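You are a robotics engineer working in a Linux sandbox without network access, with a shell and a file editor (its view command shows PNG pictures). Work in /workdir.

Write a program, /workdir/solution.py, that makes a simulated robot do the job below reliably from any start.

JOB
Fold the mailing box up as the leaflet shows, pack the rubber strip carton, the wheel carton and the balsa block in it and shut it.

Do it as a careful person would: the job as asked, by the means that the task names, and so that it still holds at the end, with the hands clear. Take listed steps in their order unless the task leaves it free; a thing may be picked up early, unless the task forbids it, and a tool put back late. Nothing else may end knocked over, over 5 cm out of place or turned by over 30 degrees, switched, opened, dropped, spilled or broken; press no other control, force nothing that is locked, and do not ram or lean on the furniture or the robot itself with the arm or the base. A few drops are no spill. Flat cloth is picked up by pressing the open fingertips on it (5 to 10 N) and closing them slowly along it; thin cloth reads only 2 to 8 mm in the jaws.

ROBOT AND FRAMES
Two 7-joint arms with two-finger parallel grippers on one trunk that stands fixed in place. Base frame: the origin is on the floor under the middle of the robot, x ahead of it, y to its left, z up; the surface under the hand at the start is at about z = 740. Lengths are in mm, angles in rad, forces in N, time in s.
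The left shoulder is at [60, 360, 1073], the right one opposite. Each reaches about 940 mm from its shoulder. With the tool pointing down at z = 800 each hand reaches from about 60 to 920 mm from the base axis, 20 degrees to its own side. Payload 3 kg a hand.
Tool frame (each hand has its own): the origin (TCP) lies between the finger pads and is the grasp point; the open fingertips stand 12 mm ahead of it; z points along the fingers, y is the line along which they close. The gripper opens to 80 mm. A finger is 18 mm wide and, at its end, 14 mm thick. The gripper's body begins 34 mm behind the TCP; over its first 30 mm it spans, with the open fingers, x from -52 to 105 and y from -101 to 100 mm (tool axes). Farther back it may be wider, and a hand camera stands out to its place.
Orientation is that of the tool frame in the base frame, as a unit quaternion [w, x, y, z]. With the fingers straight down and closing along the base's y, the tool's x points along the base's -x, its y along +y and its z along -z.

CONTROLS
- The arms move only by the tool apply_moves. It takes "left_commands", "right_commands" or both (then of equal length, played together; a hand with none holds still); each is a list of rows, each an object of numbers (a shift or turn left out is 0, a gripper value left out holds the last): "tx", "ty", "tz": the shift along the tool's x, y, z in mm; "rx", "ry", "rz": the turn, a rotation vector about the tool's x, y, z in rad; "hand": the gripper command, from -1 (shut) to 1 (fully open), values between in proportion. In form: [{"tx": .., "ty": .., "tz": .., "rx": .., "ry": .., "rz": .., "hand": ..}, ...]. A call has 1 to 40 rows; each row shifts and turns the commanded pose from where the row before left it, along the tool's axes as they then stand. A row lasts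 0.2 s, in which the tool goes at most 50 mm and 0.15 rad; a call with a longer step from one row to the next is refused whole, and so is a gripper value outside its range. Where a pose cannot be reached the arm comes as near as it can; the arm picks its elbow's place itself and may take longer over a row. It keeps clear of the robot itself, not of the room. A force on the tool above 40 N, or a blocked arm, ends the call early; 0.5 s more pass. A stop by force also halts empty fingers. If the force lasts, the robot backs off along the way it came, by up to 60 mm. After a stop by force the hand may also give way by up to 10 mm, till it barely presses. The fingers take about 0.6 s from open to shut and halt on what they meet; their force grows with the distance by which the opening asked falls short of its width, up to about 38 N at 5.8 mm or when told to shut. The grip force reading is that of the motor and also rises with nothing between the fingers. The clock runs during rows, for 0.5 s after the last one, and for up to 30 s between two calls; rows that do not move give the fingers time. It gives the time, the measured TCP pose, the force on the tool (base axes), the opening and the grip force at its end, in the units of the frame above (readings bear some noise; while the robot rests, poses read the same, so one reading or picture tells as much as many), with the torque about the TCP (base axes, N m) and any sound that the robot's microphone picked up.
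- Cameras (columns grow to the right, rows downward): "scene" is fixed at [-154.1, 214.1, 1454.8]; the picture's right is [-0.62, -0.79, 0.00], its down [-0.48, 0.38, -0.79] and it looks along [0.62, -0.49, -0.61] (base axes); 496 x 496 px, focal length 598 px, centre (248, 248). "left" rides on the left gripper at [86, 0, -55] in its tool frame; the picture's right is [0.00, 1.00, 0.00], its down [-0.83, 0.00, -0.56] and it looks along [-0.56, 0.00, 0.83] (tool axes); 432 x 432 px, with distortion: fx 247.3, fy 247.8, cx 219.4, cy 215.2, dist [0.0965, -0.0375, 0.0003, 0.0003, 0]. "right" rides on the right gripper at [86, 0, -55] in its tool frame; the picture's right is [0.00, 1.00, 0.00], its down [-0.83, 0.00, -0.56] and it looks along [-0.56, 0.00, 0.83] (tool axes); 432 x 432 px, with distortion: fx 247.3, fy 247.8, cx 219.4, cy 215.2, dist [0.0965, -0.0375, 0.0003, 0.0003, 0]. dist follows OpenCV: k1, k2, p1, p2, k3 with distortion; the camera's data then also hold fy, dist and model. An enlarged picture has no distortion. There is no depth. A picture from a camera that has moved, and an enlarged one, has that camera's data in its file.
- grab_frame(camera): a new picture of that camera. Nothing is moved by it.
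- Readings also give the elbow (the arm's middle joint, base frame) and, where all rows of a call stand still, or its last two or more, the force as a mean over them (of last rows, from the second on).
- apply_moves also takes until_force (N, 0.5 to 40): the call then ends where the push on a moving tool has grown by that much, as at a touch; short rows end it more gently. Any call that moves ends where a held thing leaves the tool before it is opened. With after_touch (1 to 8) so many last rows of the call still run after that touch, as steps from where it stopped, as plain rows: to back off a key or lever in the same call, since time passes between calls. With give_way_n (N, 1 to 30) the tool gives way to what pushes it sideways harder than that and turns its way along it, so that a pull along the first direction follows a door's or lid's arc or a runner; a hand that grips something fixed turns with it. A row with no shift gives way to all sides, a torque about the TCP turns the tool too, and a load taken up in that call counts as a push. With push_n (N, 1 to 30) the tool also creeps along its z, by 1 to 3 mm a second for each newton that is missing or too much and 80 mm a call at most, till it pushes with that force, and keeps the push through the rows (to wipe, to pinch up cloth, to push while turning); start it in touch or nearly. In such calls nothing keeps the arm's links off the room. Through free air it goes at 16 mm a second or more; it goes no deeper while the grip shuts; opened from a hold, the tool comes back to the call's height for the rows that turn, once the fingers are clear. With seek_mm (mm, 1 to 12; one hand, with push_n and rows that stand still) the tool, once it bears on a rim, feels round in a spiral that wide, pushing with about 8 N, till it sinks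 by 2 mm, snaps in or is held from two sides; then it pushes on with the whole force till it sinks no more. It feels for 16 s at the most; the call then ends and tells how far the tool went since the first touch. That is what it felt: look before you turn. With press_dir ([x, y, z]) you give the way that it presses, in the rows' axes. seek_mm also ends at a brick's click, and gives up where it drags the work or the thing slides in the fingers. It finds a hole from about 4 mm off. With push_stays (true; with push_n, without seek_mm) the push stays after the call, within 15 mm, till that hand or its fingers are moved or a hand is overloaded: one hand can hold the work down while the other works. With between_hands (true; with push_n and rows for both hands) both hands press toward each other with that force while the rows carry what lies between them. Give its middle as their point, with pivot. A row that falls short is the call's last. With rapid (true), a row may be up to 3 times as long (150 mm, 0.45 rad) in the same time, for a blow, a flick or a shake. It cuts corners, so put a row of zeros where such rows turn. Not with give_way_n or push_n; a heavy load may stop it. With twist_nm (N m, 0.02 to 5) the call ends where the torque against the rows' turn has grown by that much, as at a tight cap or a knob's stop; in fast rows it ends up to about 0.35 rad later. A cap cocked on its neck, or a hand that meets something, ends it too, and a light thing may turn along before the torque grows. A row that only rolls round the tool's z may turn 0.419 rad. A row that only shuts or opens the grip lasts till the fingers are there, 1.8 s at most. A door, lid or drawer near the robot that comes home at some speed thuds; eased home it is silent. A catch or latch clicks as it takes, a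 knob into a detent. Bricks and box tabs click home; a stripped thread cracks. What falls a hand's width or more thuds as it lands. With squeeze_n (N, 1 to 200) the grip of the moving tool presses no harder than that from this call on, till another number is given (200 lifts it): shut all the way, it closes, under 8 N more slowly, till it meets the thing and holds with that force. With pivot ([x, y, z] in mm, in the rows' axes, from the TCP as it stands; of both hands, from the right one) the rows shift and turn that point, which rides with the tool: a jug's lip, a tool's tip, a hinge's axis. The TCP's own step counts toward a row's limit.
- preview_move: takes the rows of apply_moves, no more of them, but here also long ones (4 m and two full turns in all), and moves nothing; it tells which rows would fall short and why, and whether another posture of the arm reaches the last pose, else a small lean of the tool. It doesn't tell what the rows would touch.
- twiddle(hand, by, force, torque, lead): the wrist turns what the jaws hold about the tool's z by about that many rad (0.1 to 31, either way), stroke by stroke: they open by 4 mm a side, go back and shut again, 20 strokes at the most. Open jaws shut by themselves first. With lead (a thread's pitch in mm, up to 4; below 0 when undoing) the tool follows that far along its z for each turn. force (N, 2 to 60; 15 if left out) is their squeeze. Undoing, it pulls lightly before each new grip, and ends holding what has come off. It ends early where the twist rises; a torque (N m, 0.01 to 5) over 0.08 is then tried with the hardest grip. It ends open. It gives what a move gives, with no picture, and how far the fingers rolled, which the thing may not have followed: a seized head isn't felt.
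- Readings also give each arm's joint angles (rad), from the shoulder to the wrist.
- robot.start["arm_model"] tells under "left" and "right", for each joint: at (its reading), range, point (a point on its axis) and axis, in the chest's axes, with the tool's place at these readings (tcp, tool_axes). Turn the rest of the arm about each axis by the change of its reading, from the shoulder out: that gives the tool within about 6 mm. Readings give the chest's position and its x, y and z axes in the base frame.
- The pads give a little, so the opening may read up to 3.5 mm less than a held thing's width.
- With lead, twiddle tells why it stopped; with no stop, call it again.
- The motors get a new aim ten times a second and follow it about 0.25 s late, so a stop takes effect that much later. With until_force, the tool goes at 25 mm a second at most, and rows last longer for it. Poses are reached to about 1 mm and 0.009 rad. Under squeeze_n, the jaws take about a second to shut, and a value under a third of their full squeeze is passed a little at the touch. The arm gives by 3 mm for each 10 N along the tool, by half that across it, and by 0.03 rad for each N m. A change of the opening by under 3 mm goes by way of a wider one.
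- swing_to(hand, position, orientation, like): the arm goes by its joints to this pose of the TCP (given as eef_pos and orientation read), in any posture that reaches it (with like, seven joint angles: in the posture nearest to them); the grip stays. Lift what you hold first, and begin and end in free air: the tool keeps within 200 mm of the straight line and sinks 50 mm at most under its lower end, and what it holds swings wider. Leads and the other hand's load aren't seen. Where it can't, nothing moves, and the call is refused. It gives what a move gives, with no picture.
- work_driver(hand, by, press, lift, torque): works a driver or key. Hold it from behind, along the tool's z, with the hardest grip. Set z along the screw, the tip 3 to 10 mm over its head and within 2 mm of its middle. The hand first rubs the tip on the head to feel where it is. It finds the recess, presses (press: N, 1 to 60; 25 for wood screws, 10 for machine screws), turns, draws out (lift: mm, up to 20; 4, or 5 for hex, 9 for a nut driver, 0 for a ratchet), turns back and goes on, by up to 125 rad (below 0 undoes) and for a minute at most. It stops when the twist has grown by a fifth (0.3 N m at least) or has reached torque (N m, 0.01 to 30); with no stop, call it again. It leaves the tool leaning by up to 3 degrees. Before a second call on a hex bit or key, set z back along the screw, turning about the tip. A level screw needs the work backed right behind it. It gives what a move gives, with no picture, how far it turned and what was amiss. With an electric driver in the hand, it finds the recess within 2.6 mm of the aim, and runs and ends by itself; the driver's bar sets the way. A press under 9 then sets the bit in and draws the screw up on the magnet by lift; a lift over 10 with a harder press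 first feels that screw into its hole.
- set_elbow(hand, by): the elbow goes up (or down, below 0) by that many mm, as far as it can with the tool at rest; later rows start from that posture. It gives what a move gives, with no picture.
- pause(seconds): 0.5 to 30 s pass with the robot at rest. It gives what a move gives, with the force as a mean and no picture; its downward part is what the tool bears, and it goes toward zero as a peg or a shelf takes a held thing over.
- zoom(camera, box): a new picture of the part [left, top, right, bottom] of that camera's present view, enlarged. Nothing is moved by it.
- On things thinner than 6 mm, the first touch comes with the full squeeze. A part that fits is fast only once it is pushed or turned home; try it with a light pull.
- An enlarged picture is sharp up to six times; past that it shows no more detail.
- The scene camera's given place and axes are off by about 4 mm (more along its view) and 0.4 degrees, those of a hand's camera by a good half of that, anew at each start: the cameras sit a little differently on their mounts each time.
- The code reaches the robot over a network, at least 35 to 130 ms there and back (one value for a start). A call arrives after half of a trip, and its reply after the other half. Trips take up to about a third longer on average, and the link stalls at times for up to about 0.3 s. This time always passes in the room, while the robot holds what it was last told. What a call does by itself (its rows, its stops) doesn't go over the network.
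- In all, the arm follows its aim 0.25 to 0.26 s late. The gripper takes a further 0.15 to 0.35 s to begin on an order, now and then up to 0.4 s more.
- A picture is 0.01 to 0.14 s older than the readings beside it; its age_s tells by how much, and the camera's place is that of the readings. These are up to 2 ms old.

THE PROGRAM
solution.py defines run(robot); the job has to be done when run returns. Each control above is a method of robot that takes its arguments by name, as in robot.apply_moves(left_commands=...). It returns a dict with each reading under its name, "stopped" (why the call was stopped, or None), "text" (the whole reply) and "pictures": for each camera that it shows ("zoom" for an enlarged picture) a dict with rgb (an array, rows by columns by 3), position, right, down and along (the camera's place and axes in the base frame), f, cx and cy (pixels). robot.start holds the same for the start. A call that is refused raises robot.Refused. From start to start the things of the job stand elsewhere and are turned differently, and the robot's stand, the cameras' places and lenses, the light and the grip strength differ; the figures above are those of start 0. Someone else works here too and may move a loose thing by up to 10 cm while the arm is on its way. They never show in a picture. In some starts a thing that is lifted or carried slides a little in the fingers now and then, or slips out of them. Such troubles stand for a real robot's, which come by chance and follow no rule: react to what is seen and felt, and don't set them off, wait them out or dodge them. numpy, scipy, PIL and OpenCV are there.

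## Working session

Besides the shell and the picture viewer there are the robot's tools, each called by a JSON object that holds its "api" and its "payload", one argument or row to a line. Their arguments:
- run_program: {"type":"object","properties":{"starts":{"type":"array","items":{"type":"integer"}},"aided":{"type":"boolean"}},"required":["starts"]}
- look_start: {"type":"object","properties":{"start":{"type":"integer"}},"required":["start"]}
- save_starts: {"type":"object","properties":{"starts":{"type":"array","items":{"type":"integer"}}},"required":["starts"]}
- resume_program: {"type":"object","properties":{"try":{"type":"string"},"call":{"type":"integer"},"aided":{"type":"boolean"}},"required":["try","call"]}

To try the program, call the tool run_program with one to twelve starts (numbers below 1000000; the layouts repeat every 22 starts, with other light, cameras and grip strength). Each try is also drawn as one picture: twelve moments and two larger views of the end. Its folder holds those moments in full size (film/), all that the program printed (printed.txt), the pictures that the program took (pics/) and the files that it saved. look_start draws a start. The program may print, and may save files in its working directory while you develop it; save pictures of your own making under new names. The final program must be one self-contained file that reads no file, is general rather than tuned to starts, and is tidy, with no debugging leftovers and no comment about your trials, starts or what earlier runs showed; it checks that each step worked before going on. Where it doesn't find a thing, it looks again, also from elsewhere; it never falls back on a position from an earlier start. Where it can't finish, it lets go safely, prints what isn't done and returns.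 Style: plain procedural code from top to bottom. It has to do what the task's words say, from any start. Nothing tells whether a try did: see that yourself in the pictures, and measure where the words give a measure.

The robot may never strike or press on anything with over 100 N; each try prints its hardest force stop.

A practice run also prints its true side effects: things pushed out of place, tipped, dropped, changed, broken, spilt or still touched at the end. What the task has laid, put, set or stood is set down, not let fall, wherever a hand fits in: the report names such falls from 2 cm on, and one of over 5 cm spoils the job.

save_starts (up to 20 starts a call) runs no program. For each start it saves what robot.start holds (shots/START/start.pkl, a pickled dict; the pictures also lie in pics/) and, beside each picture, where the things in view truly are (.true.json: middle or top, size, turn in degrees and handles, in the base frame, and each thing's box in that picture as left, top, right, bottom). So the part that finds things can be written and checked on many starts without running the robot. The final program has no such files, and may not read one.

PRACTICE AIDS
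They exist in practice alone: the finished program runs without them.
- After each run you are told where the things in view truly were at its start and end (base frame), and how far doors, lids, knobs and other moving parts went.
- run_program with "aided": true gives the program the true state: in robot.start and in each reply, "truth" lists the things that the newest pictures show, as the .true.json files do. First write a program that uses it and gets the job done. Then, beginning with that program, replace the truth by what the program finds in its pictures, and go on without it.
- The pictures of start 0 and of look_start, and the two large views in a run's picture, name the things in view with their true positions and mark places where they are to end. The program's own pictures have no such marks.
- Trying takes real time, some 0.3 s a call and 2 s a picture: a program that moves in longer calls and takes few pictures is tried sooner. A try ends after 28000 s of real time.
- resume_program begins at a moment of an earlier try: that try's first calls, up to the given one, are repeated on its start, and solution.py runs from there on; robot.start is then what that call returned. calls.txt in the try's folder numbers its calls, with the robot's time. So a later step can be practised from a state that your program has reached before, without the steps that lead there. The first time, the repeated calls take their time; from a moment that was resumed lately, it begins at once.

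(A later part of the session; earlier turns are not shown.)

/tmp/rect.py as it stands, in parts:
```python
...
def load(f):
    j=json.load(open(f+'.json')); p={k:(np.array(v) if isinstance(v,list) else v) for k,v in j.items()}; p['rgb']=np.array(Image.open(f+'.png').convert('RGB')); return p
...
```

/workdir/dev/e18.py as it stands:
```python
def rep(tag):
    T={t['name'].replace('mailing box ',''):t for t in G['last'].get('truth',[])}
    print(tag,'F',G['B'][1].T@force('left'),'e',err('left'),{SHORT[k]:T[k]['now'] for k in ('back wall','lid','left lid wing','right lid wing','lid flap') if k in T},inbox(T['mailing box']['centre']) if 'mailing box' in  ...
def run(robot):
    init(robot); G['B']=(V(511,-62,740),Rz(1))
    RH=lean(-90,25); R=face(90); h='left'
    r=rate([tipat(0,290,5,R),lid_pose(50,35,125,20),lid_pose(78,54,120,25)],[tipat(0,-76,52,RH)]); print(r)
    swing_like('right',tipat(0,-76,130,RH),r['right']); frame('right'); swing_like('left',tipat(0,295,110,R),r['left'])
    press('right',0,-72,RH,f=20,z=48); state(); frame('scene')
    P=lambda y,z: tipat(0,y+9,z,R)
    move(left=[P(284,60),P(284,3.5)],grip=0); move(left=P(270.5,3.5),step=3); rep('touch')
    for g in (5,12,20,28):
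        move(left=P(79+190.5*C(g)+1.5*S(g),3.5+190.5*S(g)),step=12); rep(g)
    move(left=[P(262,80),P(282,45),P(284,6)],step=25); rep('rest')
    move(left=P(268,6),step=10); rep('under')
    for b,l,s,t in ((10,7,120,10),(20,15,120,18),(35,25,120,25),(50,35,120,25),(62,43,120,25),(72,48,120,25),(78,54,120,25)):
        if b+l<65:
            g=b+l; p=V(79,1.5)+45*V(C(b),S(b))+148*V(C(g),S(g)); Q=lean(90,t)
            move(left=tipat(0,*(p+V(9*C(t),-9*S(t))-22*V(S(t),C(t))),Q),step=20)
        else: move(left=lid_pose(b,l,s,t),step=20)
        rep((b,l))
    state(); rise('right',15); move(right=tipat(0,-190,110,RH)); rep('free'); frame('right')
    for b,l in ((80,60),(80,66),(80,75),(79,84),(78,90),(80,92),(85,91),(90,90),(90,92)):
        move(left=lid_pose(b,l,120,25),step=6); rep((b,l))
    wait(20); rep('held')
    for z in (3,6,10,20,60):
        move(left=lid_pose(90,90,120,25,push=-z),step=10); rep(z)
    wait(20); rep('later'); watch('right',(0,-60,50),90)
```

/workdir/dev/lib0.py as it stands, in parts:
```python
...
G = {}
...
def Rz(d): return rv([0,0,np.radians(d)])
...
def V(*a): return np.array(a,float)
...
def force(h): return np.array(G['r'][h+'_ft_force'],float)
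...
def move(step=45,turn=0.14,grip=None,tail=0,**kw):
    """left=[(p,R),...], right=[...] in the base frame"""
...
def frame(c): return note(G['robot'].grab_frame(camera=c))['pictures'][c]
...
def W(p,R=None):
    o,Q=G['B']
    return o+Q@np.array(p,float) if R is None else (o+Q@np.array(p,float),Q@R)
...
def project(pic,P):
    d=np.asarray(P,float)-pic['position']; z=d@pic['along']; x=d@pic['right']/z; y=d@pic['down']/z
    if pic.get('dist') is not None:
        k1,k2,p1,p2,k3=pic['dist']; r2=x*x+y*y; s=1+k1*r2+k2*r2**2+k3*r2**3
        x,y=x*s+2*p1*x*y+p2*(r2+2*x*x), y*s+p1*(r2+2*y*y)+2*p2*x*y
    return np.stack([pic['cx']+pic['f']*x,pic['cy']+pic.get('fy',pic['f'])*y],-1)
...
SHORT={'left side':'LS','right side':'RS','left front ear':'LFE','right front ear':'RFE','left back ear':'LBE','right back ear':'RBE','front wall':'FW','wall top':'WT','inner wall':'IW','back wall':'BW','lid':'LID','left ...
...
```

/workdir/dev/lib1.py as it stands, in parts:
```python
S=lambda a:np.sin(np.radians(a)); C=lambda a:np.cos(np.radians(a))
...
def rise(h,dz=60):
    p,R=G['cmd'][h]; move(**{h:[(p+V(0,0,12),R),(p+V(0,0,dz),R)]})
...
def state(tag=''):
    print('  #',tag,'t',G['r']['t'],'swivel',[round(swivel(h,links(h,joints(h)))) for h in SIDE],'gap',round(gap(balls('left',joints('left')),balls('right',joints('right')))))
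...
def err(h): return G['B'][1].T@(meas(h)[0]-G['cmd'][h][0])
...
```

```bash
cd /workdir/dev; ./p 60
```

```text
{'score': 85, 'gap': 56, 'margin': np.float64(0.61), 'sw': (35, 35), 'left': array([-0.8,  0.8,  0.9,  2.4, -1.2,  0.6, -0.4]), 'right': array([-0.8,  0.8,  0.9,  2.4, -0.7,  0.3, -0.9])}
swing right 0.1 took 1.3 None 0.01
swing left 0.0 took 1.9 None 0.03
press r p=[  0.1 -77.2  61.9] F=[-4.4 -0.6 17.1] w=0.0 
  #  t 555.4 swivel [33, 34] gap 291
touch F [-0.5  6.2  1.8] e [-0.3  2.   0.7] {'LID': -0.0, 'LW': 99.8, 'RW': 86.5, 'FL': 93.3} [0. 0. 1.] 0
5 F [-1.1  6.4 -0.4] e [-0.1  2.8 -0. ] {'LID': 3.4, 'LW': 99.8, 'RW': 86.5, 'FL': 93.3} [0. 0. 1.] 0
12 F [0.8 4.4 1. ] e [ 0.2  1.8 -0.1] {'LID': 7.4, 'LW': 99.8, 'RW': 86.5, 'FL': 93.3} [-0. -1.  1.] 0
20 F [ 0.1 -0.2 -1. ] e [-0.5  0.4  0.5] {'LID': -0.0, 'LW': 99.8, 'RW': 86.5, 'FL': 87.3} [-0. -1.  1.] 0
28 F [-0.3  0.6 -0.6] e [-0.3 -0.4  0.2] {'LID': -0.0, 'LW': 99.8, 'RW': 86.5, 'FL': 86.6} [-0. -1.  1.] 0
rest F [0.6 0.2 0.3] e [-0.4  0.6 -0.6] {'LID': 0.0, 'LW': 99.8, 'RW': 86.5, 'FL': 86.6} [-0. -1.  1.] 0
under F [-1.1  8.1  2.3] e [-0.   3.7 -0.6] {'LID': -0.0, 'LW': 99.8, 'RW': 86.5, 'FL': 97.4} [-0. -1.  1.] 0
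(10, 7) F [ 0.9 10.3  1.7] e [ 0.1  3.4 -0.1] {'LID': 7.2, 'LW': 99.8, 'RW': 86.5, 'FL': 116.4} [ 0.9 -4.   1. ] 0
(20, 15) F [-0.2 -0.4  0.3] e [ 0.2 -0.4  1. ] {'BW': 0.0, 'LID': -0.0, 'LW': 99.8, 'RW': 86.5, 'FL': 86.6} [ 0.9 -4.   1. ] 0
(35, 25) F [-0.1  0.8 -0.3] e [-0.8 -1.3  0.6] {'BW': 0.0, 'LID': -0.0, 'LW': 99.8, 'RW': 86.5, 'FL': 86.6} [ 0.9 -4.   1. ] 0
(50, 35) F [ 0.6 -0.3  0.3] e [-0.2 -0.1  1.3] {'BW': 0.0, 'LID': -0.0, 'LW': 99.8, 'RW': 86.5} [ 0.9 -4.   1. ] 0
(62, 43) F [-0.2  0.6  0.2] e [ 0.1 -1.2  1.2] {'BW': 0.0, 'LID': -0.0, 'LW': 99.8, 'RW': 86.5} [ 0.9 -4.   1. ] 0
(72, 48) F [ 0.2 -0.7  0.3] e [0.3 0.2 0.6] {'BW': 0.0, 'LID': -0.0, 'LW': 99.8, 'RW': 86.5} [ 0.9 -4.   1. ] 0
(78, 54) F [-0.3 -0.6 -0.5] e [-0.4 -0.6  0.6] {'BW': 0.0, 'LID': -0.0, 'LW': 99.7} [ 0.9 -4.   1. ] 0
  #  t 573.4 swivel [46, 34] gap 53
free F [ 0.1 -0.3  0. ] e [-0.3 -0.5  0.5] {'BW': 0.0, 'LID': -0.0, 'LW': 99.7} [-0.1 -3.   1. ] 0
(80, 60) F [ 0.2  0.1 -0.3] e [ 0.2 -0.3  0.4] {'BW': 0.0, 'LID': -0.0, 'LW': 99.7} [-0.1 -3.   1. ] 0
(80, 66) F [0.5 0.2 0.7] e [ 0.2  0.  -0.5] {'BW': 0.0, 'LID': -0.0, 'LW': 99.7} [-0.1 -3.   1. ] 0
(80, 75) F [-0.5  0.3 -0.2] e [ 0.  -0.5  0.1] {'BW': 0.0, 'LID': -0.0, 'LW': 99.7} [-0.1 -3.   1. ] 0
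(79, 84) F [0.2 0.2 1.3] e [-0.4 -0.1 -0.7] {'BW': 0.0, 'LID': -0.0, 'LW': 99.7} [-0.1 -3.   1. ] 0
(78, 90) F [-0.8  0.2 -0.2] e [-0.2 -0.7 -1.1] {'BW': 0.0, 'LID': -0.0, 'LW': 99.7} [-0.1 -3.   1. ] 0
(80, 92) F [ 0.3  0.7 -0.4] e [-0.5 -0.4 -0.8] {'BW': 0.0, 'LID': -0.0, 'LW': 99.7} [-0.1 -3.   1. ] 0
(85, 91) F [-0.1 -0.2 -0.2] e [ 0.1 -1.   0. ] {'BW': 0.0, 'LID': -0.0, 'LW': 99.7} [-0.1 -3.   1. ] 0
(90, 90) F [ 0.1 -0.  -0.7] e [ 0.5 -0.5  0.2] {'BW': 0.0, 'LID': -0.0, 'LW': 99.7} [-0.1 -3.   1. ] 0
(90, 92) F [-0.1  0.2  0.3] e [ 0.4 -0.2 -0.1] {'BW': 0.0, 'LID': -0.0, 'LW': 99.7} [-0.1 -3.   1. ] 0
held F [-0.2  0.1 -0.6] e [ 0.4 -0.2 -0.1] {'BW': 0.0, 'LID': -0.0, 'LW': 99.7} [-0.1 -3.   1. ] 0
3 F [-0.2 -0.1 -0.7] e [ 0.6 -0.3  0.2] {'BW': 0.0, 'LID': -0.0, 'LW': 99.7} [-0.1 -3.   1. ] 0
6 F [-0.2 -0.4  0.5] e [ 0.5 -0.2  0.1] {'BW': 0.0, 'LID': -0.0, 'LW': 99.7} [-0.1 -3.   1. ] 0
10 F [-0.6  1.  -0.2] e [-0.6 -0.6 -0.7] {'BW': 0.0, 'LID': -0.0, 'LW': 99.7} [-0.1 -3.   1. ] 0
20 F [-0.3 -0.5 -0.4] e [-0.5  0.   0. ] {'BW': 0.0, 'LID': -0.0, 'LW': 99.7} [-0.1 -3.   1. ] 0
60 F [ 1.2  0.1 -0.4] e [ 1.  -0.2  0.3] {'BW': 0.0, 'LID': -0.0, 'LW': 99.7} [-0.1 -3.   1. ] 0
later F [ 0.4 -0.5 -0.8] e [ 1.  -0.5  0.1] {'BW': 0.0, 'LID': -0.0, 'LW': 99.7} [-0.1 -3.   1. ] 0
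```

```bash
cd /workdir/dev; python3 - <<'EOF'
s=open('e18.py').read()
s=s.replace("""    for g in (5,12,20,28):
        move(left=P(79+190.5*C(g)+1.5*S(g),3.5+190.5*S(g)),step=12); rep(g)
    move(left=[P(262,80),P(282,45),P(284,6)],step=25); rep('rest')
    move(left=P(268,6),step=10); rep('under')
    for b,l,s,t in ((10,7,120,10),(20,15,120,18),""","""    for g in ((4,8,12),(17,22),(27,32),(37,)):
        move(left=[P(124+145*C(a),3.5+145*S(a)) for a in g],step=12); rep(g)
    move(left=[P(262,80),P(282,45),P(284,6)],step=25); rep('rest')
    move(left=P(270,6),step=10); rep('under')
    for b,l,s,t in ((2,15,120,10),(14,19,120,18),(24,22,120,25),""")
s=s.replace("print(tag,'F',G['B'][1].T@force('left'),'e',err('left'),{SHORT[k]:T[k]['now'] for k in ('back wall','lid','left lid wing','right lid wing','lid flap') if k in T}","print(tag,G['B'][1].T@force('left'),' '.join(f\"{SHORT[k]}={T[k]['now']:.0f}\" for k in ('back wall','lid','left lid wing','right lid wing','lid flap') if k in T)")
s=s.replace("    state(); rise(","    state(); frame('right'); rise(").replace("frame('right')\n    for b,l in","frame('scene')\n    for b,l in")
open('e18.py','w').write(s)
EOF
./mk lib0.py arm.py lib1.py plan.py e18.py
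```

```text
(no output)
```

{"api": "resume_program", "payload": {
  "try": "040_start9",
  "call": 231,
  "aided": true
}}

```text
start 9: the program ran to its end; ended at 633 s after 44 calls; force stops 1, the hardest at 46 N; side effects: none; picture: runs/042_start9/film.png
truly, at the start (base frame, mm): mailing box middle [555.0, 170.0, 741.0], turned -6.0 degrees; rubber strip carton middle [435.0, -98.0, 754.0], turned -69.0 degrees; mailing box inside top [555.0, 172.0, 743.0], turned -6.0 degrees; wheel carton middle [573.0, -171.0, 753.0], turned 136.0 degrees; balsa block middle [555.0, -82.0, 752.0], turned 163.0 degrees; mailing box back wall middle [565.0, 271.0, 741.0], turned to -0.0 degrees (shut 90.0, open 0.0); mailing box lid middle [574.0, 367.0, 741.0], turned to 0.0 degrees (shut 90.0, open 0.0); mailing box right back ear middle [683.0, 259.0, 741.0], turned to 0.0 degrees (shut 90.0, open 0.0); mailing box right lid wing middle [683.0, 359.0, 741.0], turned to 0.0 degrees (shut 90.0, open 0.0); mailing box left back ear middle [446.0, 283.0, 741.0], turned to 0.0 degrees (shut 90.0, open 0.0); mailing box left lid wing middle [466.0, 381.0, 741.0], turned to 0.0 degrees (shut 90.0, open 0.0); polishing cloth middle [443.0, -361.0, 754.0], its own corners [[332.0, -288.0, 755.0], [358.0, -375.0, 741.0], [558.0, -382.0, 741.0], [502.0, -273.0, 741.0]], 38% lying open; mailing box lid flap middle [583.0, 459.0, 741.0], turned to 0.0 degrees (shut 90.0, open 0.0); mailing box right side middle [673.0, 158.0, 741.0], turned to 0.0 degrees (shut 90.0, open 0.0); mailing box left side middle [436.0, 182.0, 741.0], turned to 0.0 degrees (shut 90.0, open 0.0); box leaflet middle [827.0, 112.0, 873.0], turned -97.0 degrees
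truly, at the end (base frame, mm): mailing box middle [514.0, -69.0, 741.0], turned 0.0 degrees; rubber strip carton middle [482.0, -35.0, 757.0], turned 0.0 degrees; mailing box inside top [514.0, -67.0, 743.0], turned 0.0 degrees; wheel carton middle [556.0, -36.0, 756.0], turned -179.0 degrees; balsa block middle [515.0, -99.0, 755.0], turned 180.0 degrees; mailing box wall top middle [514.0, -145.0, 787.0], turned to 86.0 degrees (shut 90.0, open 0.0); mailing box inner wall middle [514.0, -141.0, 765.0], turned to 93.0 degrees (shut 90.0, open 0.0); mailing box front wall middle [514.0, -148.0, 764.0], turned to 89.4 degrees (shut 90.0, open 0.0); mailing box left side middle [417.0, -69.0, 764.0], turned to 89.0 degrees (shut 90.0, open 0.0); mailing box right side middle [611.0, -69.0, 764.0], turned to 89.0 degrees (shut 90.0, open 0.0); mailing box left back ear middle [442.0, 10.0, 764.0], turned to 81.4 degrees (shut 90.0, open 0.0); mailing box right back ear middle [586.0, 11.0, 764.0], turned to 80.1 degrees (shut 90.0, open 0.0); polishing cloth middle [443.0, -361.0, 754.0], its own corners [[332.0, -288.0, 755.0], [358.0, -375.0, 741.0], [558.0, -382.0, 741.0], [502.0, -273.0, 741.0]], 38% lying open; mailing box back wall middle [514.0, 33.0, 743.0], turned to 3.4 degrees (shut 90.0, open 0.0); mailing box lid middle [514.0, 112.0, 792.0], turned to 36.7 degrees (shut 90.0, open 0.0); mailing box left lid wing middle [425.0, 103.0, 807.0], turned to 99.7 degrees (shut 90.0, open 0.0)
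truly, parts that move: mailing box back wall turns from 90 (shut) to 0 (open) degrees: -0 at the start, -0 to 20.9 on the way, 3.4 at the end; mailing box lid turns from 90 (shut) to 0 (open) degrees: 0 at the start, 0 to 88.5 on the way, 36.7 at the end; mailing box right back ear turns from 90 (shut) to 0 (open) degrees: 0 at the start, 0 to 82.1 on the way, 80.1 at the end; mailing box right lid wing turns from 90 (shut) to 0 (open) degrees: 0 at the start, 0 to 86.6 on the way, 86.6 at the end; mailing box left back ear turns from 90 (shut) to 0 (open) degrees: 0 at the start, 0 to 82.5 on the way, 81.4 at the end; mailing box left lid wing turns from 90 (shut) to 0 (open) degrees: 0 at the start, 0 to 99.8 on the way, 99.7 at the end; mailing box lid flap turns from 90 (shut) to 0 (open) degrees: 0 at the start, 0 to 98.9 on the way, 86.5 at the end; mailing box right side turns from 90 (shut) to 0 (open) degrees: 0 at the start, 0 to 89 on the way, 89 at the end
 'right': array([-0.8,  0.8,  0.9,  2.4, -0.7,  0.3, -0.9])}
swing right 0.1 took 1.3 None 0.01
swing left 0.0 took 1.9 None 0.03
press r p=[ -0.  -77.1  62. ] F=[-4.4  1.5 17.1] w=0.0 
  #  t 555.6 swivel [33, 34] gap 291
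touch [-0.4  7.1  0.9] LID=0 LW=100 RW=86 FL=93 [-0. -1.  2.] 0
(4, 8, 12) [ 1.1  6.7 -0.1] LID=6 LW=100 RW=86 FL=93 [-0. -2.  1.] 0
(17, 22) [-0.7  9.2  2.5] LID=12 LW=100 RW=86 FL=99 [-0. -2.  1.] 0
(27, 32) [0.5 8.3 3.3] LID=21 LW=100 RW=86 FL=99 [-0. -2.  1.] 0
(37,) [0.4 6.7 4.2] LID=30 LW=100 RW=86 FL=99 [-0. -2.  1.] 0
rest [ 0.4  0.1 -0.3] LID=6 LW=100 RW=86 FL=87 [-0. -2.  1.] 0
under [-1.9  1.8  0.7] LID=6 LW=100 RW=86 FL=93 [-0. -2.  1.] 0
(2, 15) [1.3 8.3 1.2] LID=13 LW=100 RW=86 FL=92 [ 0.9 -3.   1. ] 0
(14, 19) [1.2 3.8 0.9] BW=5 LID=28 LW=100 RW=86 FL=87 [ 0.9 -4.   1. ] 0
(24, 22) [-0.8  2.   0.8] BW=14 LID=33 LW=100 RW=86 FL=87 [ 0.9 -4.   1. ] 0
(35, 25) [-0.3 -0.3 -0.5] BW=21 LID=41 LW=100 RW=86 FL=87 [ 0.9 -3.   2. ] 1
(50, 35) [-0.5  0.9 -0.6] BW=21 LID=69 LW=100 RW=86 FL=87 [ 0.9 -3.   1. ] 0
(62, 43) [-0.9  1.   1.2] LID=88 LW=100 RW=86 FL=87 [ 0.9 -3.   1. ] 0
  stopped: stopped in row 2 (left hand): the force on the tool passed its limit at 46 N (the readings are from after the stop); the commanded pose is now the measured one
(72, 48) [ 1.3 -0.5 -1. ] BW=3 LID=37 LW=100 FL=86 [ 2.9 -7.1  1. ] 0
(78, 54) [1.1 1.  0.4] BW=3 LID=37 LW=100 RW=87 [ 2.9 -7.1  1. ] 0
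  #  t 575.6 swivel [45, 33] gap 57
free [ 0.9  1.2 -1.2] BW=3 LID=37 LW=100 [ 2.9 -7.1  1. ] 0
(80, 60) [0.1 1.3 0.1] BW=3 LID=37 LW=100 [ 2.9 -7.1  1. ] 0
(80, 66) [-0.1 -0.3 -0.1] BW=3 LID=37 LW=100 [ 2.9 -7.1  1. ] 0
(80, 75) [0.  0.3 0.2] BW=3 LID=37 LW=100 [ 2.9 -7.1  1. ] 0
(79, 84) [-0.9 -0.4  0.7] BW=3 LID=37 LW=100 [ 2.9 -7.1  1. ] 0
(78, 90) [-0.7  0.5 -0.8] BW=3 LID=37 LW=100 [ 2.9 -7.1  1. ] 0
(80, 92) [-0.4  0.2  1.2] BW=3 LID=37 LW=100 [ 2.9 -7.1  1. ] 0
(85, 91) [0.4 0.5 0.6] BW=3 LID=37 LW=100 [ 2.9 -7.1  1. ] 0
(90, 90) [ 0.5  0.5 -0.3] BW=3 LID=37 LW=100 [ 2.9 -7.1  1. ] 0
(90, 92) [-0.5 -0.5 -1.1] BW=3 LID=37 LW=100 [ 2.9 -7.1  1. ] 0
held [ 1.3 -0.1 -0.6] BW=3 LID=37 LW=100 [ 2.9 -7.1  1. ] 0
3 [ 0.7 -0.2 -0.3] BW=3 LID=37 LW=100 [ 2.9 -7.1  1. ] 0
6 [ 0.3  0.5 -0.5] BW=3 LID=37 LW=100 [ 2.9 -7.1  1. ] 0
10 [-0.3 -0.8 -0.1] BW=3 LID=37 LW=100 [ 2.9 -7.1  1. ] 0
20 [ 0.6 -0.1  0.6] BW=3 LID=37 LW=100 [ 2.9 -7.1  1. ] 0
60 [-0.  -0.2 -0.2] BW=3 LID=37 LW=100 [ 2.9 -7.1  1. ] 0
later [-0.3 -0.2  0.2] BW=3 LID=37 LW=100 [ 2.9 -7.1  1. ] 0
```

```bash
cd /workdir; python3 - <<'EOF'
import pickle,numpy as np,cv2
ims=[]
for s in (0,2,1,4,3,7,6,5,13,10,8,14):
    p=pickle.load(open(f'shots/{s}/start.pkl','rb'))['pictures']['scene']['rgb'].copy()
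    cv2.putText(p,str(s),(10,40),0,1.3,(255,0,0),3); ims.append(cv2.resize(p,(420,420),interpolation=cv2.INTER_AREA))
cv2.imwrite('/tmp/a.png',np.vstack([np.hstack(ims[i:i+3]) for i in range(0,12,3)])[...,::-1])
EOF
cat shots/0/pics/*scene.true.json | head -c 1500
```

```text
{"time_s": 0.0, "things": [{"name": "mailing box", "centre": [507.0, -232.0, 741.0], "size": [193.0, 158.0, 3.0], "yaw": -5.0, "tilt": 0, "foot_top_z": [740.0, 743.0], "box": [151, 249, 283, 343]}, {"name": "rubber strip carton", "centre": [337.0, -560.0, 754.0], "size": [70.0, 45.0, 28.0], "yaw": -128.0, "tilt": 0, "foot_top_z": [740.0, 768.0], "box": [389, 248, 433, 275]}, {"name": "mailing box inside", "top": [507.0, -230.0, 743.0], "size": [166.0, 121.0], "yaw": -5.0}, {"name": "wheel carton", "centre": [457.0, -584.0, 753.0], "size": [55.0, 45.0, 26.0], "yaw": -27.0, "tilt": 0, "foot_top_z": [740.0, 766.0], "box": [356, 213, 388, 242]}, {"name": "balsa block", "centre": [475.0, -472.0, 752.0], "size": [75.0, 35.0, 25.0], "yaw": -179.0, "tilt": 0, "foot_top_z": [740.0, 765.0], "box": [305, 227, 346, 262]}, {"name": "mailing box right lid wing", "centre": [633.0, -41.0, 741.0], "handles": [[646.0, -32.0, 741.0]], "moves": "turns", "axis": [-0.09, -1.0, 0.0], "pivot": [616.0, -43.0, 741.0], "now": 0.0, "shut_open": [90.0, 0.0], "box": [52, 285, 126, 318]}, {"name": "mailing box lid", "centre": [524.0, -35.0, 741.0], "moves": "turns", "axis": [1.0, -0.09, 0.0], "pivot": [518.0, -108.0, 741.0], "now": 0.0, "shut_open": [90.0, 0.0], "box": [48, 288, 178, 394]}, {"name": "mailing box lid flap", "centre": [533.0, 57.0, 741.0], "handles": [[534.0, 68.0, 741.0]], "moves": "turns", "axis": [1.0, -0.09, 0.0], "pivot": [531.0, 39.0, 741.0], "now": 0.0, "shut_open": [90.0, 0.0], "box"
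```

View /tmp/a.png

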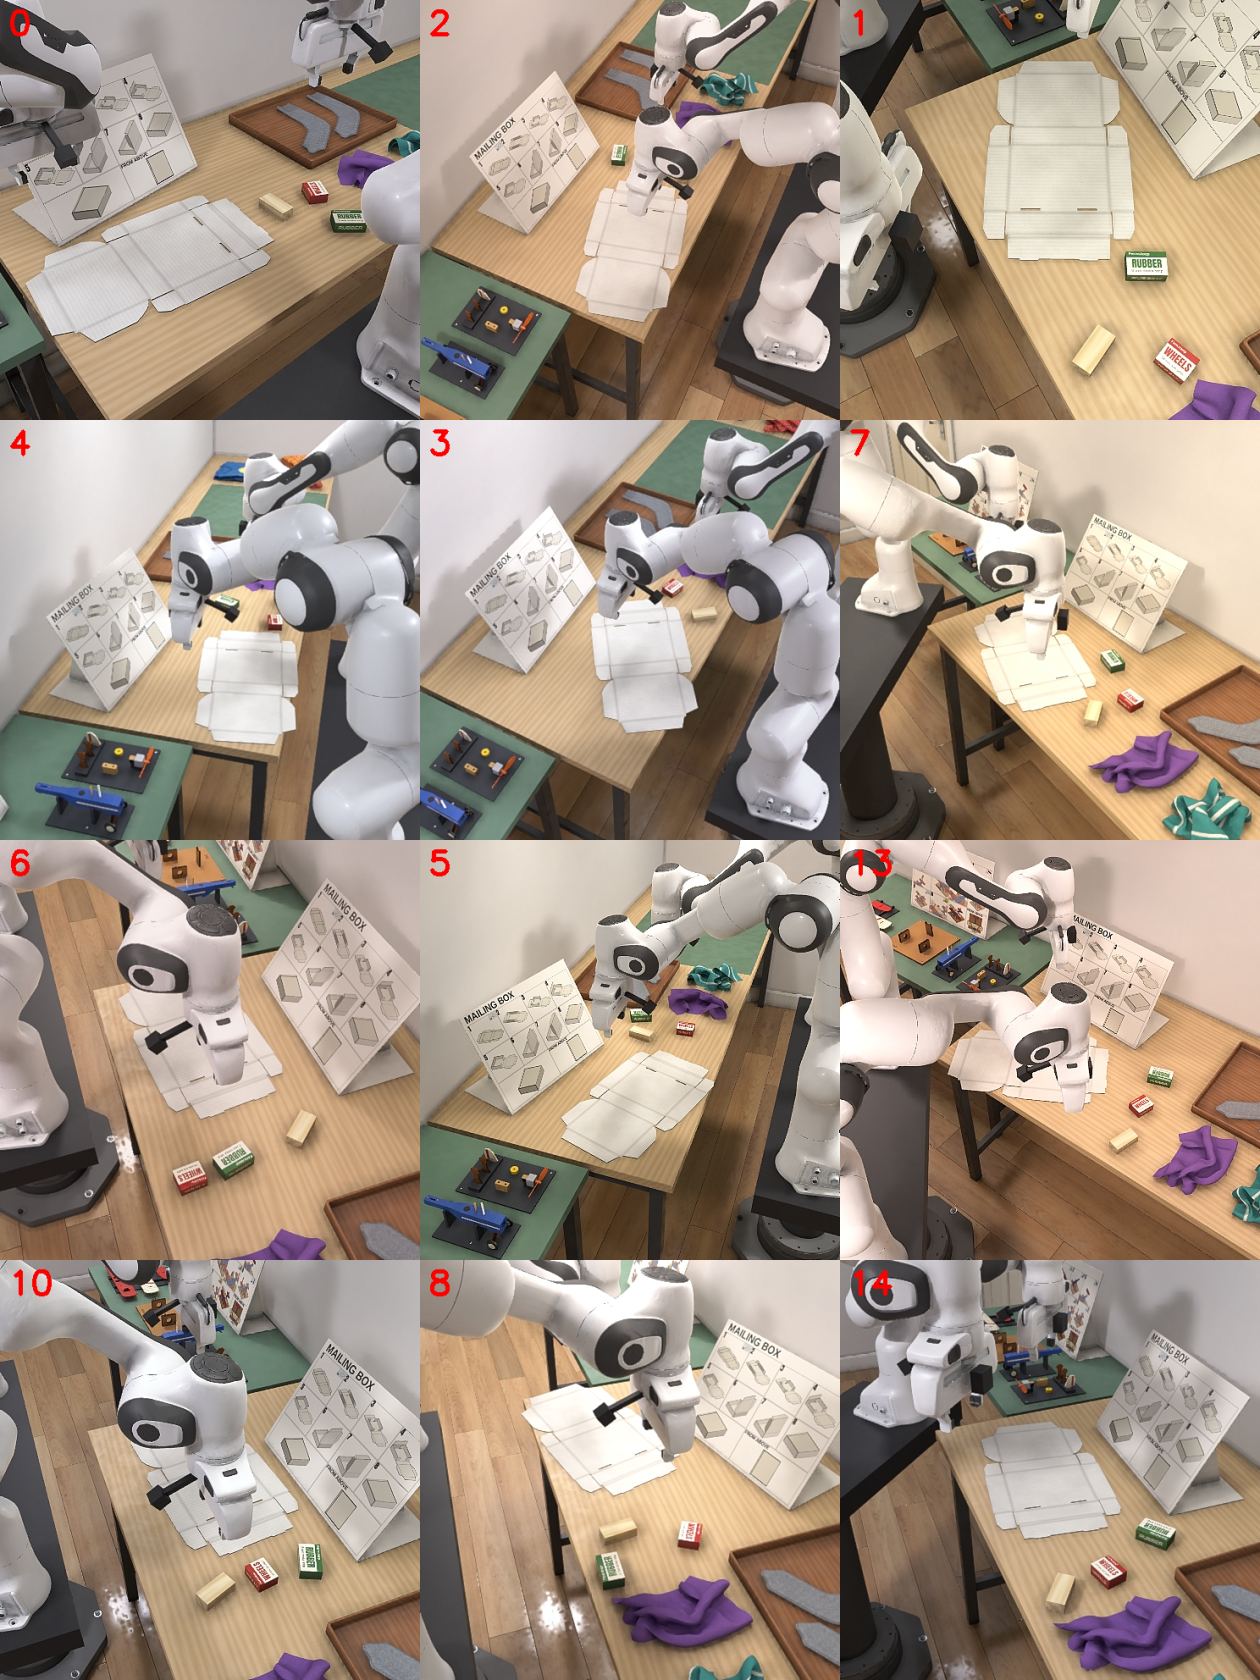

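```bash
cd /workdir/dev; cat > truths.py <<'EOF'
import json,glob,pickle,numpy as np
def truth(s):
    T={}
    for f in glob.glob(f'/workdir/shots/{s}/pics/*.true.json'):
        for t in json.load(open(f))['things']: T[t['name']]=t
    return T
def start(s): return pickle.load(open(f'/workdir/shots/{s}/start.pkl','rb'))
EOF
python3 - <<'EOF'
from truths import *
np.set_printoptions(precision=0,suppress=True)
for s in range(22):
    T=truth(s); b=T['mailing box']; L=T.get('box leaflet'); r=start(s)
    a=np.radians(b['yaw']); M=np.array([[np.cos(a),np.sin(a)],[-np.sin(a),np.cos(a)]]); f=lambda t: M@(np.array(t['centre'][:2])-b['centre'][:2])
    print(s,'box',np.array(b['centre'][:2]),b['yaw'],'leaf',(np.array(L['centre'][:2]),L['yaw']+90,f(L)) if L else None,[f(T[k]) if k in T else None for k in ('rubber strip carton','wheel carton','balsa block')],np.array(r['left_eef_pos']),np.array(r['right_eef_pos']))
print(truth(0)['box leaflet'])
EOF
```

```text
0 box [ 507. -232.] -5.0 leaf None [array([-141., -342.]), array([ -19., -355.]), array([ -11., -242.])] [586. -18. 986.] [ 418. -530. 1077.]
1 box [621.  83.] 15.0 leaf (array([812., 371.]), 40.0, array([259., 229.])) [array([ 153., -191.]), array([ 190., -356.]), array([  59., -342.])] [ 627.  252. 1006.] [ 484. -251. 1013.]
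2 box [524. 206.] 15.0 leaf None [array([ 108., -273.]), array([-105., -368.]), array([-120., -240.])] [ 453.  280. 1001.] [ 584. -136.  989.]
3 box [547.  98.] 34.0 leaf None [array([  19., -263.]), array([-133., -207.]), array([-213.,  -81.])] [561. 172. 976.] [ 486. -252.  988.]
4 box [ 387. -299.] 9.0 leaf None [array([  82., -321.]), array([ -77., -219.]), array([-107., -344.])] [ 482.  -50. 1012.] [ 418. -534. 1003.]
5 box [510. 196.] -17.0 leaf None [array([ 250., -294.]), array([  81., -313.]), array([ 182., -203.])] [ 590.  278. 1001.] [ 590. -164.  990.]
6 box [ 459. -314.] 6.0 leaf None [array([ -75., -298.]), array([-167., -298.]), array([  84., -289.])] [ 409.  -40. 1057.] [ 391. -546.  995.]
7 box [571.  80.] 27.0 leaf None [array([212., -61.]), array([ 190., -234.]), array([  78., -248.])] [ 454.  254. 1026.] [ 637. -174. 1016.]
8 box [570. 191.] 15.0 leaf None [array([-223., -368.]), array([ -29., -378.]), array([-151., -284.])] [566. 209. 989.] [ 540. -220. 1063.]
9 box [555. 170.] -6.0 leaf (array([827., 112.]), -7.0, array([277., -29.])) [array([ -91., -279.]), array([  54., -337.]), array([  26., -251.])] [ 576.  303. 1052.] [ 551. -244. 1054.]
10 box [ 545. -247.] 6.0 leaf None [array([  63., -275.]), array([ -42., -259.]), array([-143., -252.])] [ 558.  -33. 1025.] [ 422. -522.  999.]
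11 box [481. 175.] -1.0 leaf None [array([  58., -242.]), array([-174., -199.]), array([  67., -341.])] [ 501.  312. 1042.] [ 493. -154. 1018.]
12 box [ 489. -255.] 20.0 leaf None [array([ -99., -341.]), array([  35., -280.]), array([-243., -238.])] [ 476.  -94. 1039.] [ 385. -551. 1012.]
13 box [544. 217.] 75.0 leaf (array([759., 470.]), 40.0, array([ 300., -142.])) [array([ -14., -336.]), array([-134., -282.]), array([-262., -238.])] [ 583.  350. 1066.] [ 534. -163. 1081.]
14 box [584. 175.] 35.0 leaf (array([802., 395.]), 41.0, array([305.,  55.])) [array([ 176., -230.]), array([  47., -318.]), array([ -54., -351.])] [ 524.  283. 1037.] [ 556. -127. 1081.]
15 box [576. 118.] 67.0 leaf None [array([ -19., -293.]), array([ 105., -234.]), array([-236., -193.])] [481. 259. 981.] [ 558. -184. 1040.]
16 box [522. 160.] 37.0 leaf (array([738., 488.]), 63.0, array([370., 132.])) [array([ 265., -170.]), array([ 148., -211.]), array([  30., -304.])] [ 522.  313. 1077.] [ 582. -150.  992.]
17 box [615. 152.] 84.0 leaf None [array([ -13., -286.]), array([-206.,  -97.]), array([-227., -228.])] [ 494.  215. 1073.] [ 533. -183. 1007.]
18 box [ 481. -321.] -12.0 leaf None [array([ 197., -141.]), array([ -78., -263.]), array([ 141., -233.])] [ 481.  -63. 1029.] [ 433. -464. 1060.]
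19 box [595.  86.] 78.0 leaf None [array([  91., -252.]), array([-133., -332.]), array([-217., -263.])] [ 590.  190. 1035.] [ 538. -171. 1036.]
20 box [ 564. -282.] 1.0 leaf None [array([  68., -255.]), array([ -26., -285.]), array([-168., -140.])] [ 481.  -66. 1010.] [ 404. -536. 1008.]
21 box [531. 131.] 30.0 leaf (array([749., 411.]), 28.0, array([329., 133.])) [array([ 290., -188.]), array([ 154., -278.]), array([  89., -276.])] [537. 232. 980.] [ 630. -152. 1052.]Traceback (most recent call last):
  File "<stdin>", line 7, in <module>
KeyError: 'box leaflet'
```

```bash
cd /workdir; python3 - <<'EOF'
import pickle,numpy as np,cv2
ims=[]
for s in (0,8,17,4,3,7):
    P=pickle.load(open(f'shots/{s}/start.pkl','rb'))['pictures']
    for c in ('left','right'):
        p=P[c]['rgb'].copy(); cv2.putText(p,f'{s}{c[0]}',(10,40),0,1.3,(255,0,0),3); ims.append(cv2.resize(p,(360,360),interpolation=cv2.INTER_AREA))
cv2.imwrite('/tmp/a.png',np.vstack([np.hstack(ims[i:i+4]) for i in range(0,12,4)])[...,::-1])
print({k:v for k,v in P['left'].items() if k!='rgb'})
EOF
sed -n '/^def run/,$p' runs/035_start9/solution.py
```

```text
{'position': array([ 369.1,  253.8, 1080.6]), 'right': array([-0.e+00,  1.e+00, -1.e-04]), 'down': array([0.8274, 0.    , 0.5617]), 'along': array([ 0.5617, -0.    , -0.8274]), 'f': 247.3, 'cx': 219.4, 'cy': 215.2, 'fy': 247.8, 'dist': array([ 0.0965, -0.0375,  0.0003,  0.0003,  0.    ]), 'model': 'radial', 'age_s': 0.035}
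def run(robot):
    init(robot); frame('left'); rebox(); G['B']=(V(491,166,740),Rz(0)); h='right'
    swing('left',W((-40,330,260),face(90)))
    for name,c,yaw,wd,ht,to in (('rubber',(435,-99),-69,45,28,(-33,32)),('wheel',(573,-171),136,45,26,(42,32)),('balsa',(554,-86),169,35,25,(0,-32))):
        az=(yaw-90)%180+90
        R=face(az); P=lambda z:(V(*c,740+z+TIP),R)
        move(right=[P(110)],grip=70); move(right=P(9)); grip(h,0); st(h,name); move(right=P(80))
        Q=lambda z: tipat(*to,z,face(180))
        move(right=[Q(80),Q(18)]); move(right=Q(9),step=2,until_force=4); st(h,'set'); grip(h,wd+8); move(right=Q(90))
    move(right=tipat(-96.5,-40,90,face(-90)),grip=30); move(right=tipat(-96.5,-40,23,face(-90))); grip(h,0)
    carry(h,-1,-40,face(-90),500,20,0); grip(h,30); rise(h,80)
    G['B']=(V(500,20,740),Rz(0))
    swing('left',tipat(-140,235,100,face(90))); frame('left'); ang()
    RH=lean(-90,25)
    move(right=tipat(55,165,110,Ry(-10)@RH),grip=0); press(h,55,165,Ry(-10)@RH); state()
    fold_up('left',V(-92,235,0),V(-1,0,0),face(90),37.5); state()
    move(left=tipat(0,320,90,face(90)))
    rise(h); press(h,-20,165,RH)
    fold_up('left',V(-20,272,0),V(0,1,0),face(90),38); state()
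    move(left=tipat(140,235,90,face(90)))
    rise(h); press(h,-45,165,Ry(10)@RH)
    fold_up('left',V(92,235,0),V(1,0,0),face(90),37.5); state()
    rise(h,100); move(right=W((0,-150,200),face(-90))); overview()
```

View /tmp/a.png

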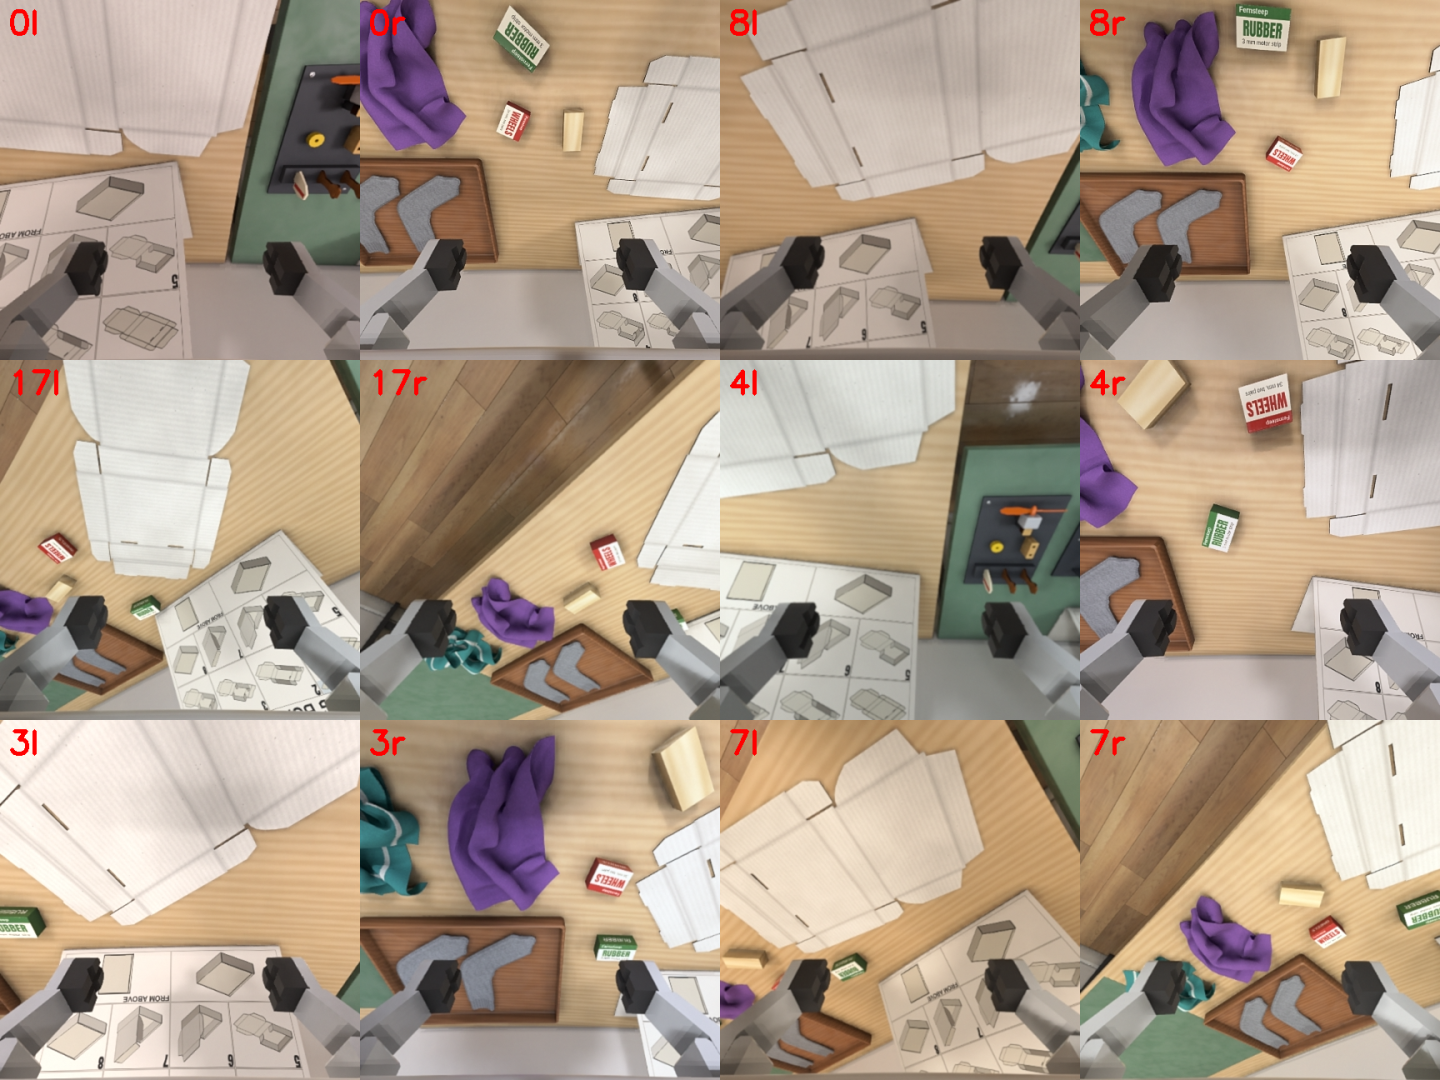

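```bash
cd /workdir/dev; cat > /tmp/v0.py <<'EOF'
import sys; sys.path.insert(0,'/workdir/dev')
from truths import *
import cv2
exec(open('/workdir/dev/lib0.py').read())
def feats(p):
    L=np.log(cv2.GaussianBlur(p['rgb'].astype(np.float32),(0,0),0.7)+8)
    return np.dstack([L[...,0]-L[...,2],L[...,1]-(L[...,0]+L[...,2])/2,L.mean(2)])
np.set_printoptions(precision=2)
for s in range(22):
    T=truth(s); r=start(s); b=T['mailing box']; G['B']=(V(*b['centre'][:2],740),Rz(b['yaw']))
    for c in ('right',):
        p=r['pictures'][c]; F=feats(p)
        def at(P):
            u,v=np.round(project(p,P)).astype(int)
            return F[v-1:v+2,u-1:u+2].mean((0,1)) if 2<u<430 and 2<v<280 else None
        bl=T['balsa block']['centre']
        print(s,c,'blank',at(W((20,-150,3))),'table',at(W((20,-195,0))),'balsa',at(V(bl[0],bl[1],765)))
ims=[]
xs,ys=np.meshgrid(np.arange(1100,150,-3.),np.arange(650,-800,-3.),indexing='ij'); P=np.dstack([xs,ys,0*xs+740])
for s in (3,17,4):
    row=[]
    for c in ('left','right','scene'):
        p=start(s)['pictures'][c]; uv=project(p,P).astype(np.float32); z=(P-p['position'])@p['along']
        lat=np.linalg.norm(P-p['position'],axis=2); uv[z<0.6*lat]=-9
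        row.append(cv2.remap(p['rgb'],uv[...,0],uv[...,1],cv2.INTER_LINEAR))
    ims.append(np.hstack(row))
cv2.imwrite('/tmp/a.png',np.vstack(ims)[...,::-1])
EOF
python3 /tmp/v0.py
```

```text
0 right blank [0.08 0.   5.42] table [0.45 0.04 5.14] balsa [0.27 0.05 5.39]
1 right blank [0.1  0.02 5.43] table [0.48 0.08 5.21] balsa None
2 right blank [ 0.15 -0.01  5.45] table [0.51 0.02 5.18] balsa None
3 right blank [-0.02  0.    5.54] table [0.37 0.05 5.26] balsa [0.16 0.04 5.48]
4 right blank [ 0.03 -0.01  5.45] table [0.38 0.02 5.22] balsa [0.23 0.03 5.36]
5 right blank None table None balsa [0.21 0.06 5.48]
6 right blank [ 0.08 -0.    5.51] table [0.42 0.04 5.28] balsa [0.26 0.05 5.45]
7 right blank [0.05 0.02 5.53] table [0.4  0.06 5.3 ] balsa [0.24 0.08 5.48]
8 right blank [0.02 0.01 5.54] table [0.37 0.05 5.33] balsa [0.27 0.06 5.37]
9 right blank [0.08 0.02 5.48] table [0.46 0.05 5.22] balsa [0.28 0.07 5.4 ]
10 right blank [0.01 0.01 5.39] table [0.38 0.04 5.11] balsa [0.23 0.05 5.32]
11 right blank [0.02 0.01 5.51] table [0.33 0.04 5.19] balsa [0.24 0.05 5.41]
12 right blank [0.05 0.02 5.37] table [0.44 0.06 5.11] balsa [0.32 0.06 5.19]
13 right blank [0.08 0.02 5.51] table [0.5  0.06 5.26] balsa [0.2  0.07 5.46]
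14 right blank [0.01 0.   5.45] table [0.4  0.04 5.16] balsa [0.23 0.05 5.42]
15 right blank [ 0.13 -0.    5.42] table [0.51 0.03 5.14] balsa [0.29 0.05 5.42]
16 right blank [ 0.14 -0.02  5.38] table [0.5  0.02 5.12] balsa [0.33 0.03 5.33]
17 right blank [0.03 0.01 5.49] table None balsa None
18 right blank [ 0.13 -0.01  5.42] table [0.42 0.03 5.26] balsa [0.28 0.05 5.41]
19 right blank [ 0.13 -0.01  5.41] table [0.52 0.04 5.15] balsa [0.31 0.05 5.42]
20 right blank [0.06 0.01 5.39] table [0.4  0.05 5.13] balsa [0.3  0.05 5.26]
21 right blank [0.06 0.   5.49] table [0.4  0.04 5.24] balsa [0.27 0.05 5.4 ]
```

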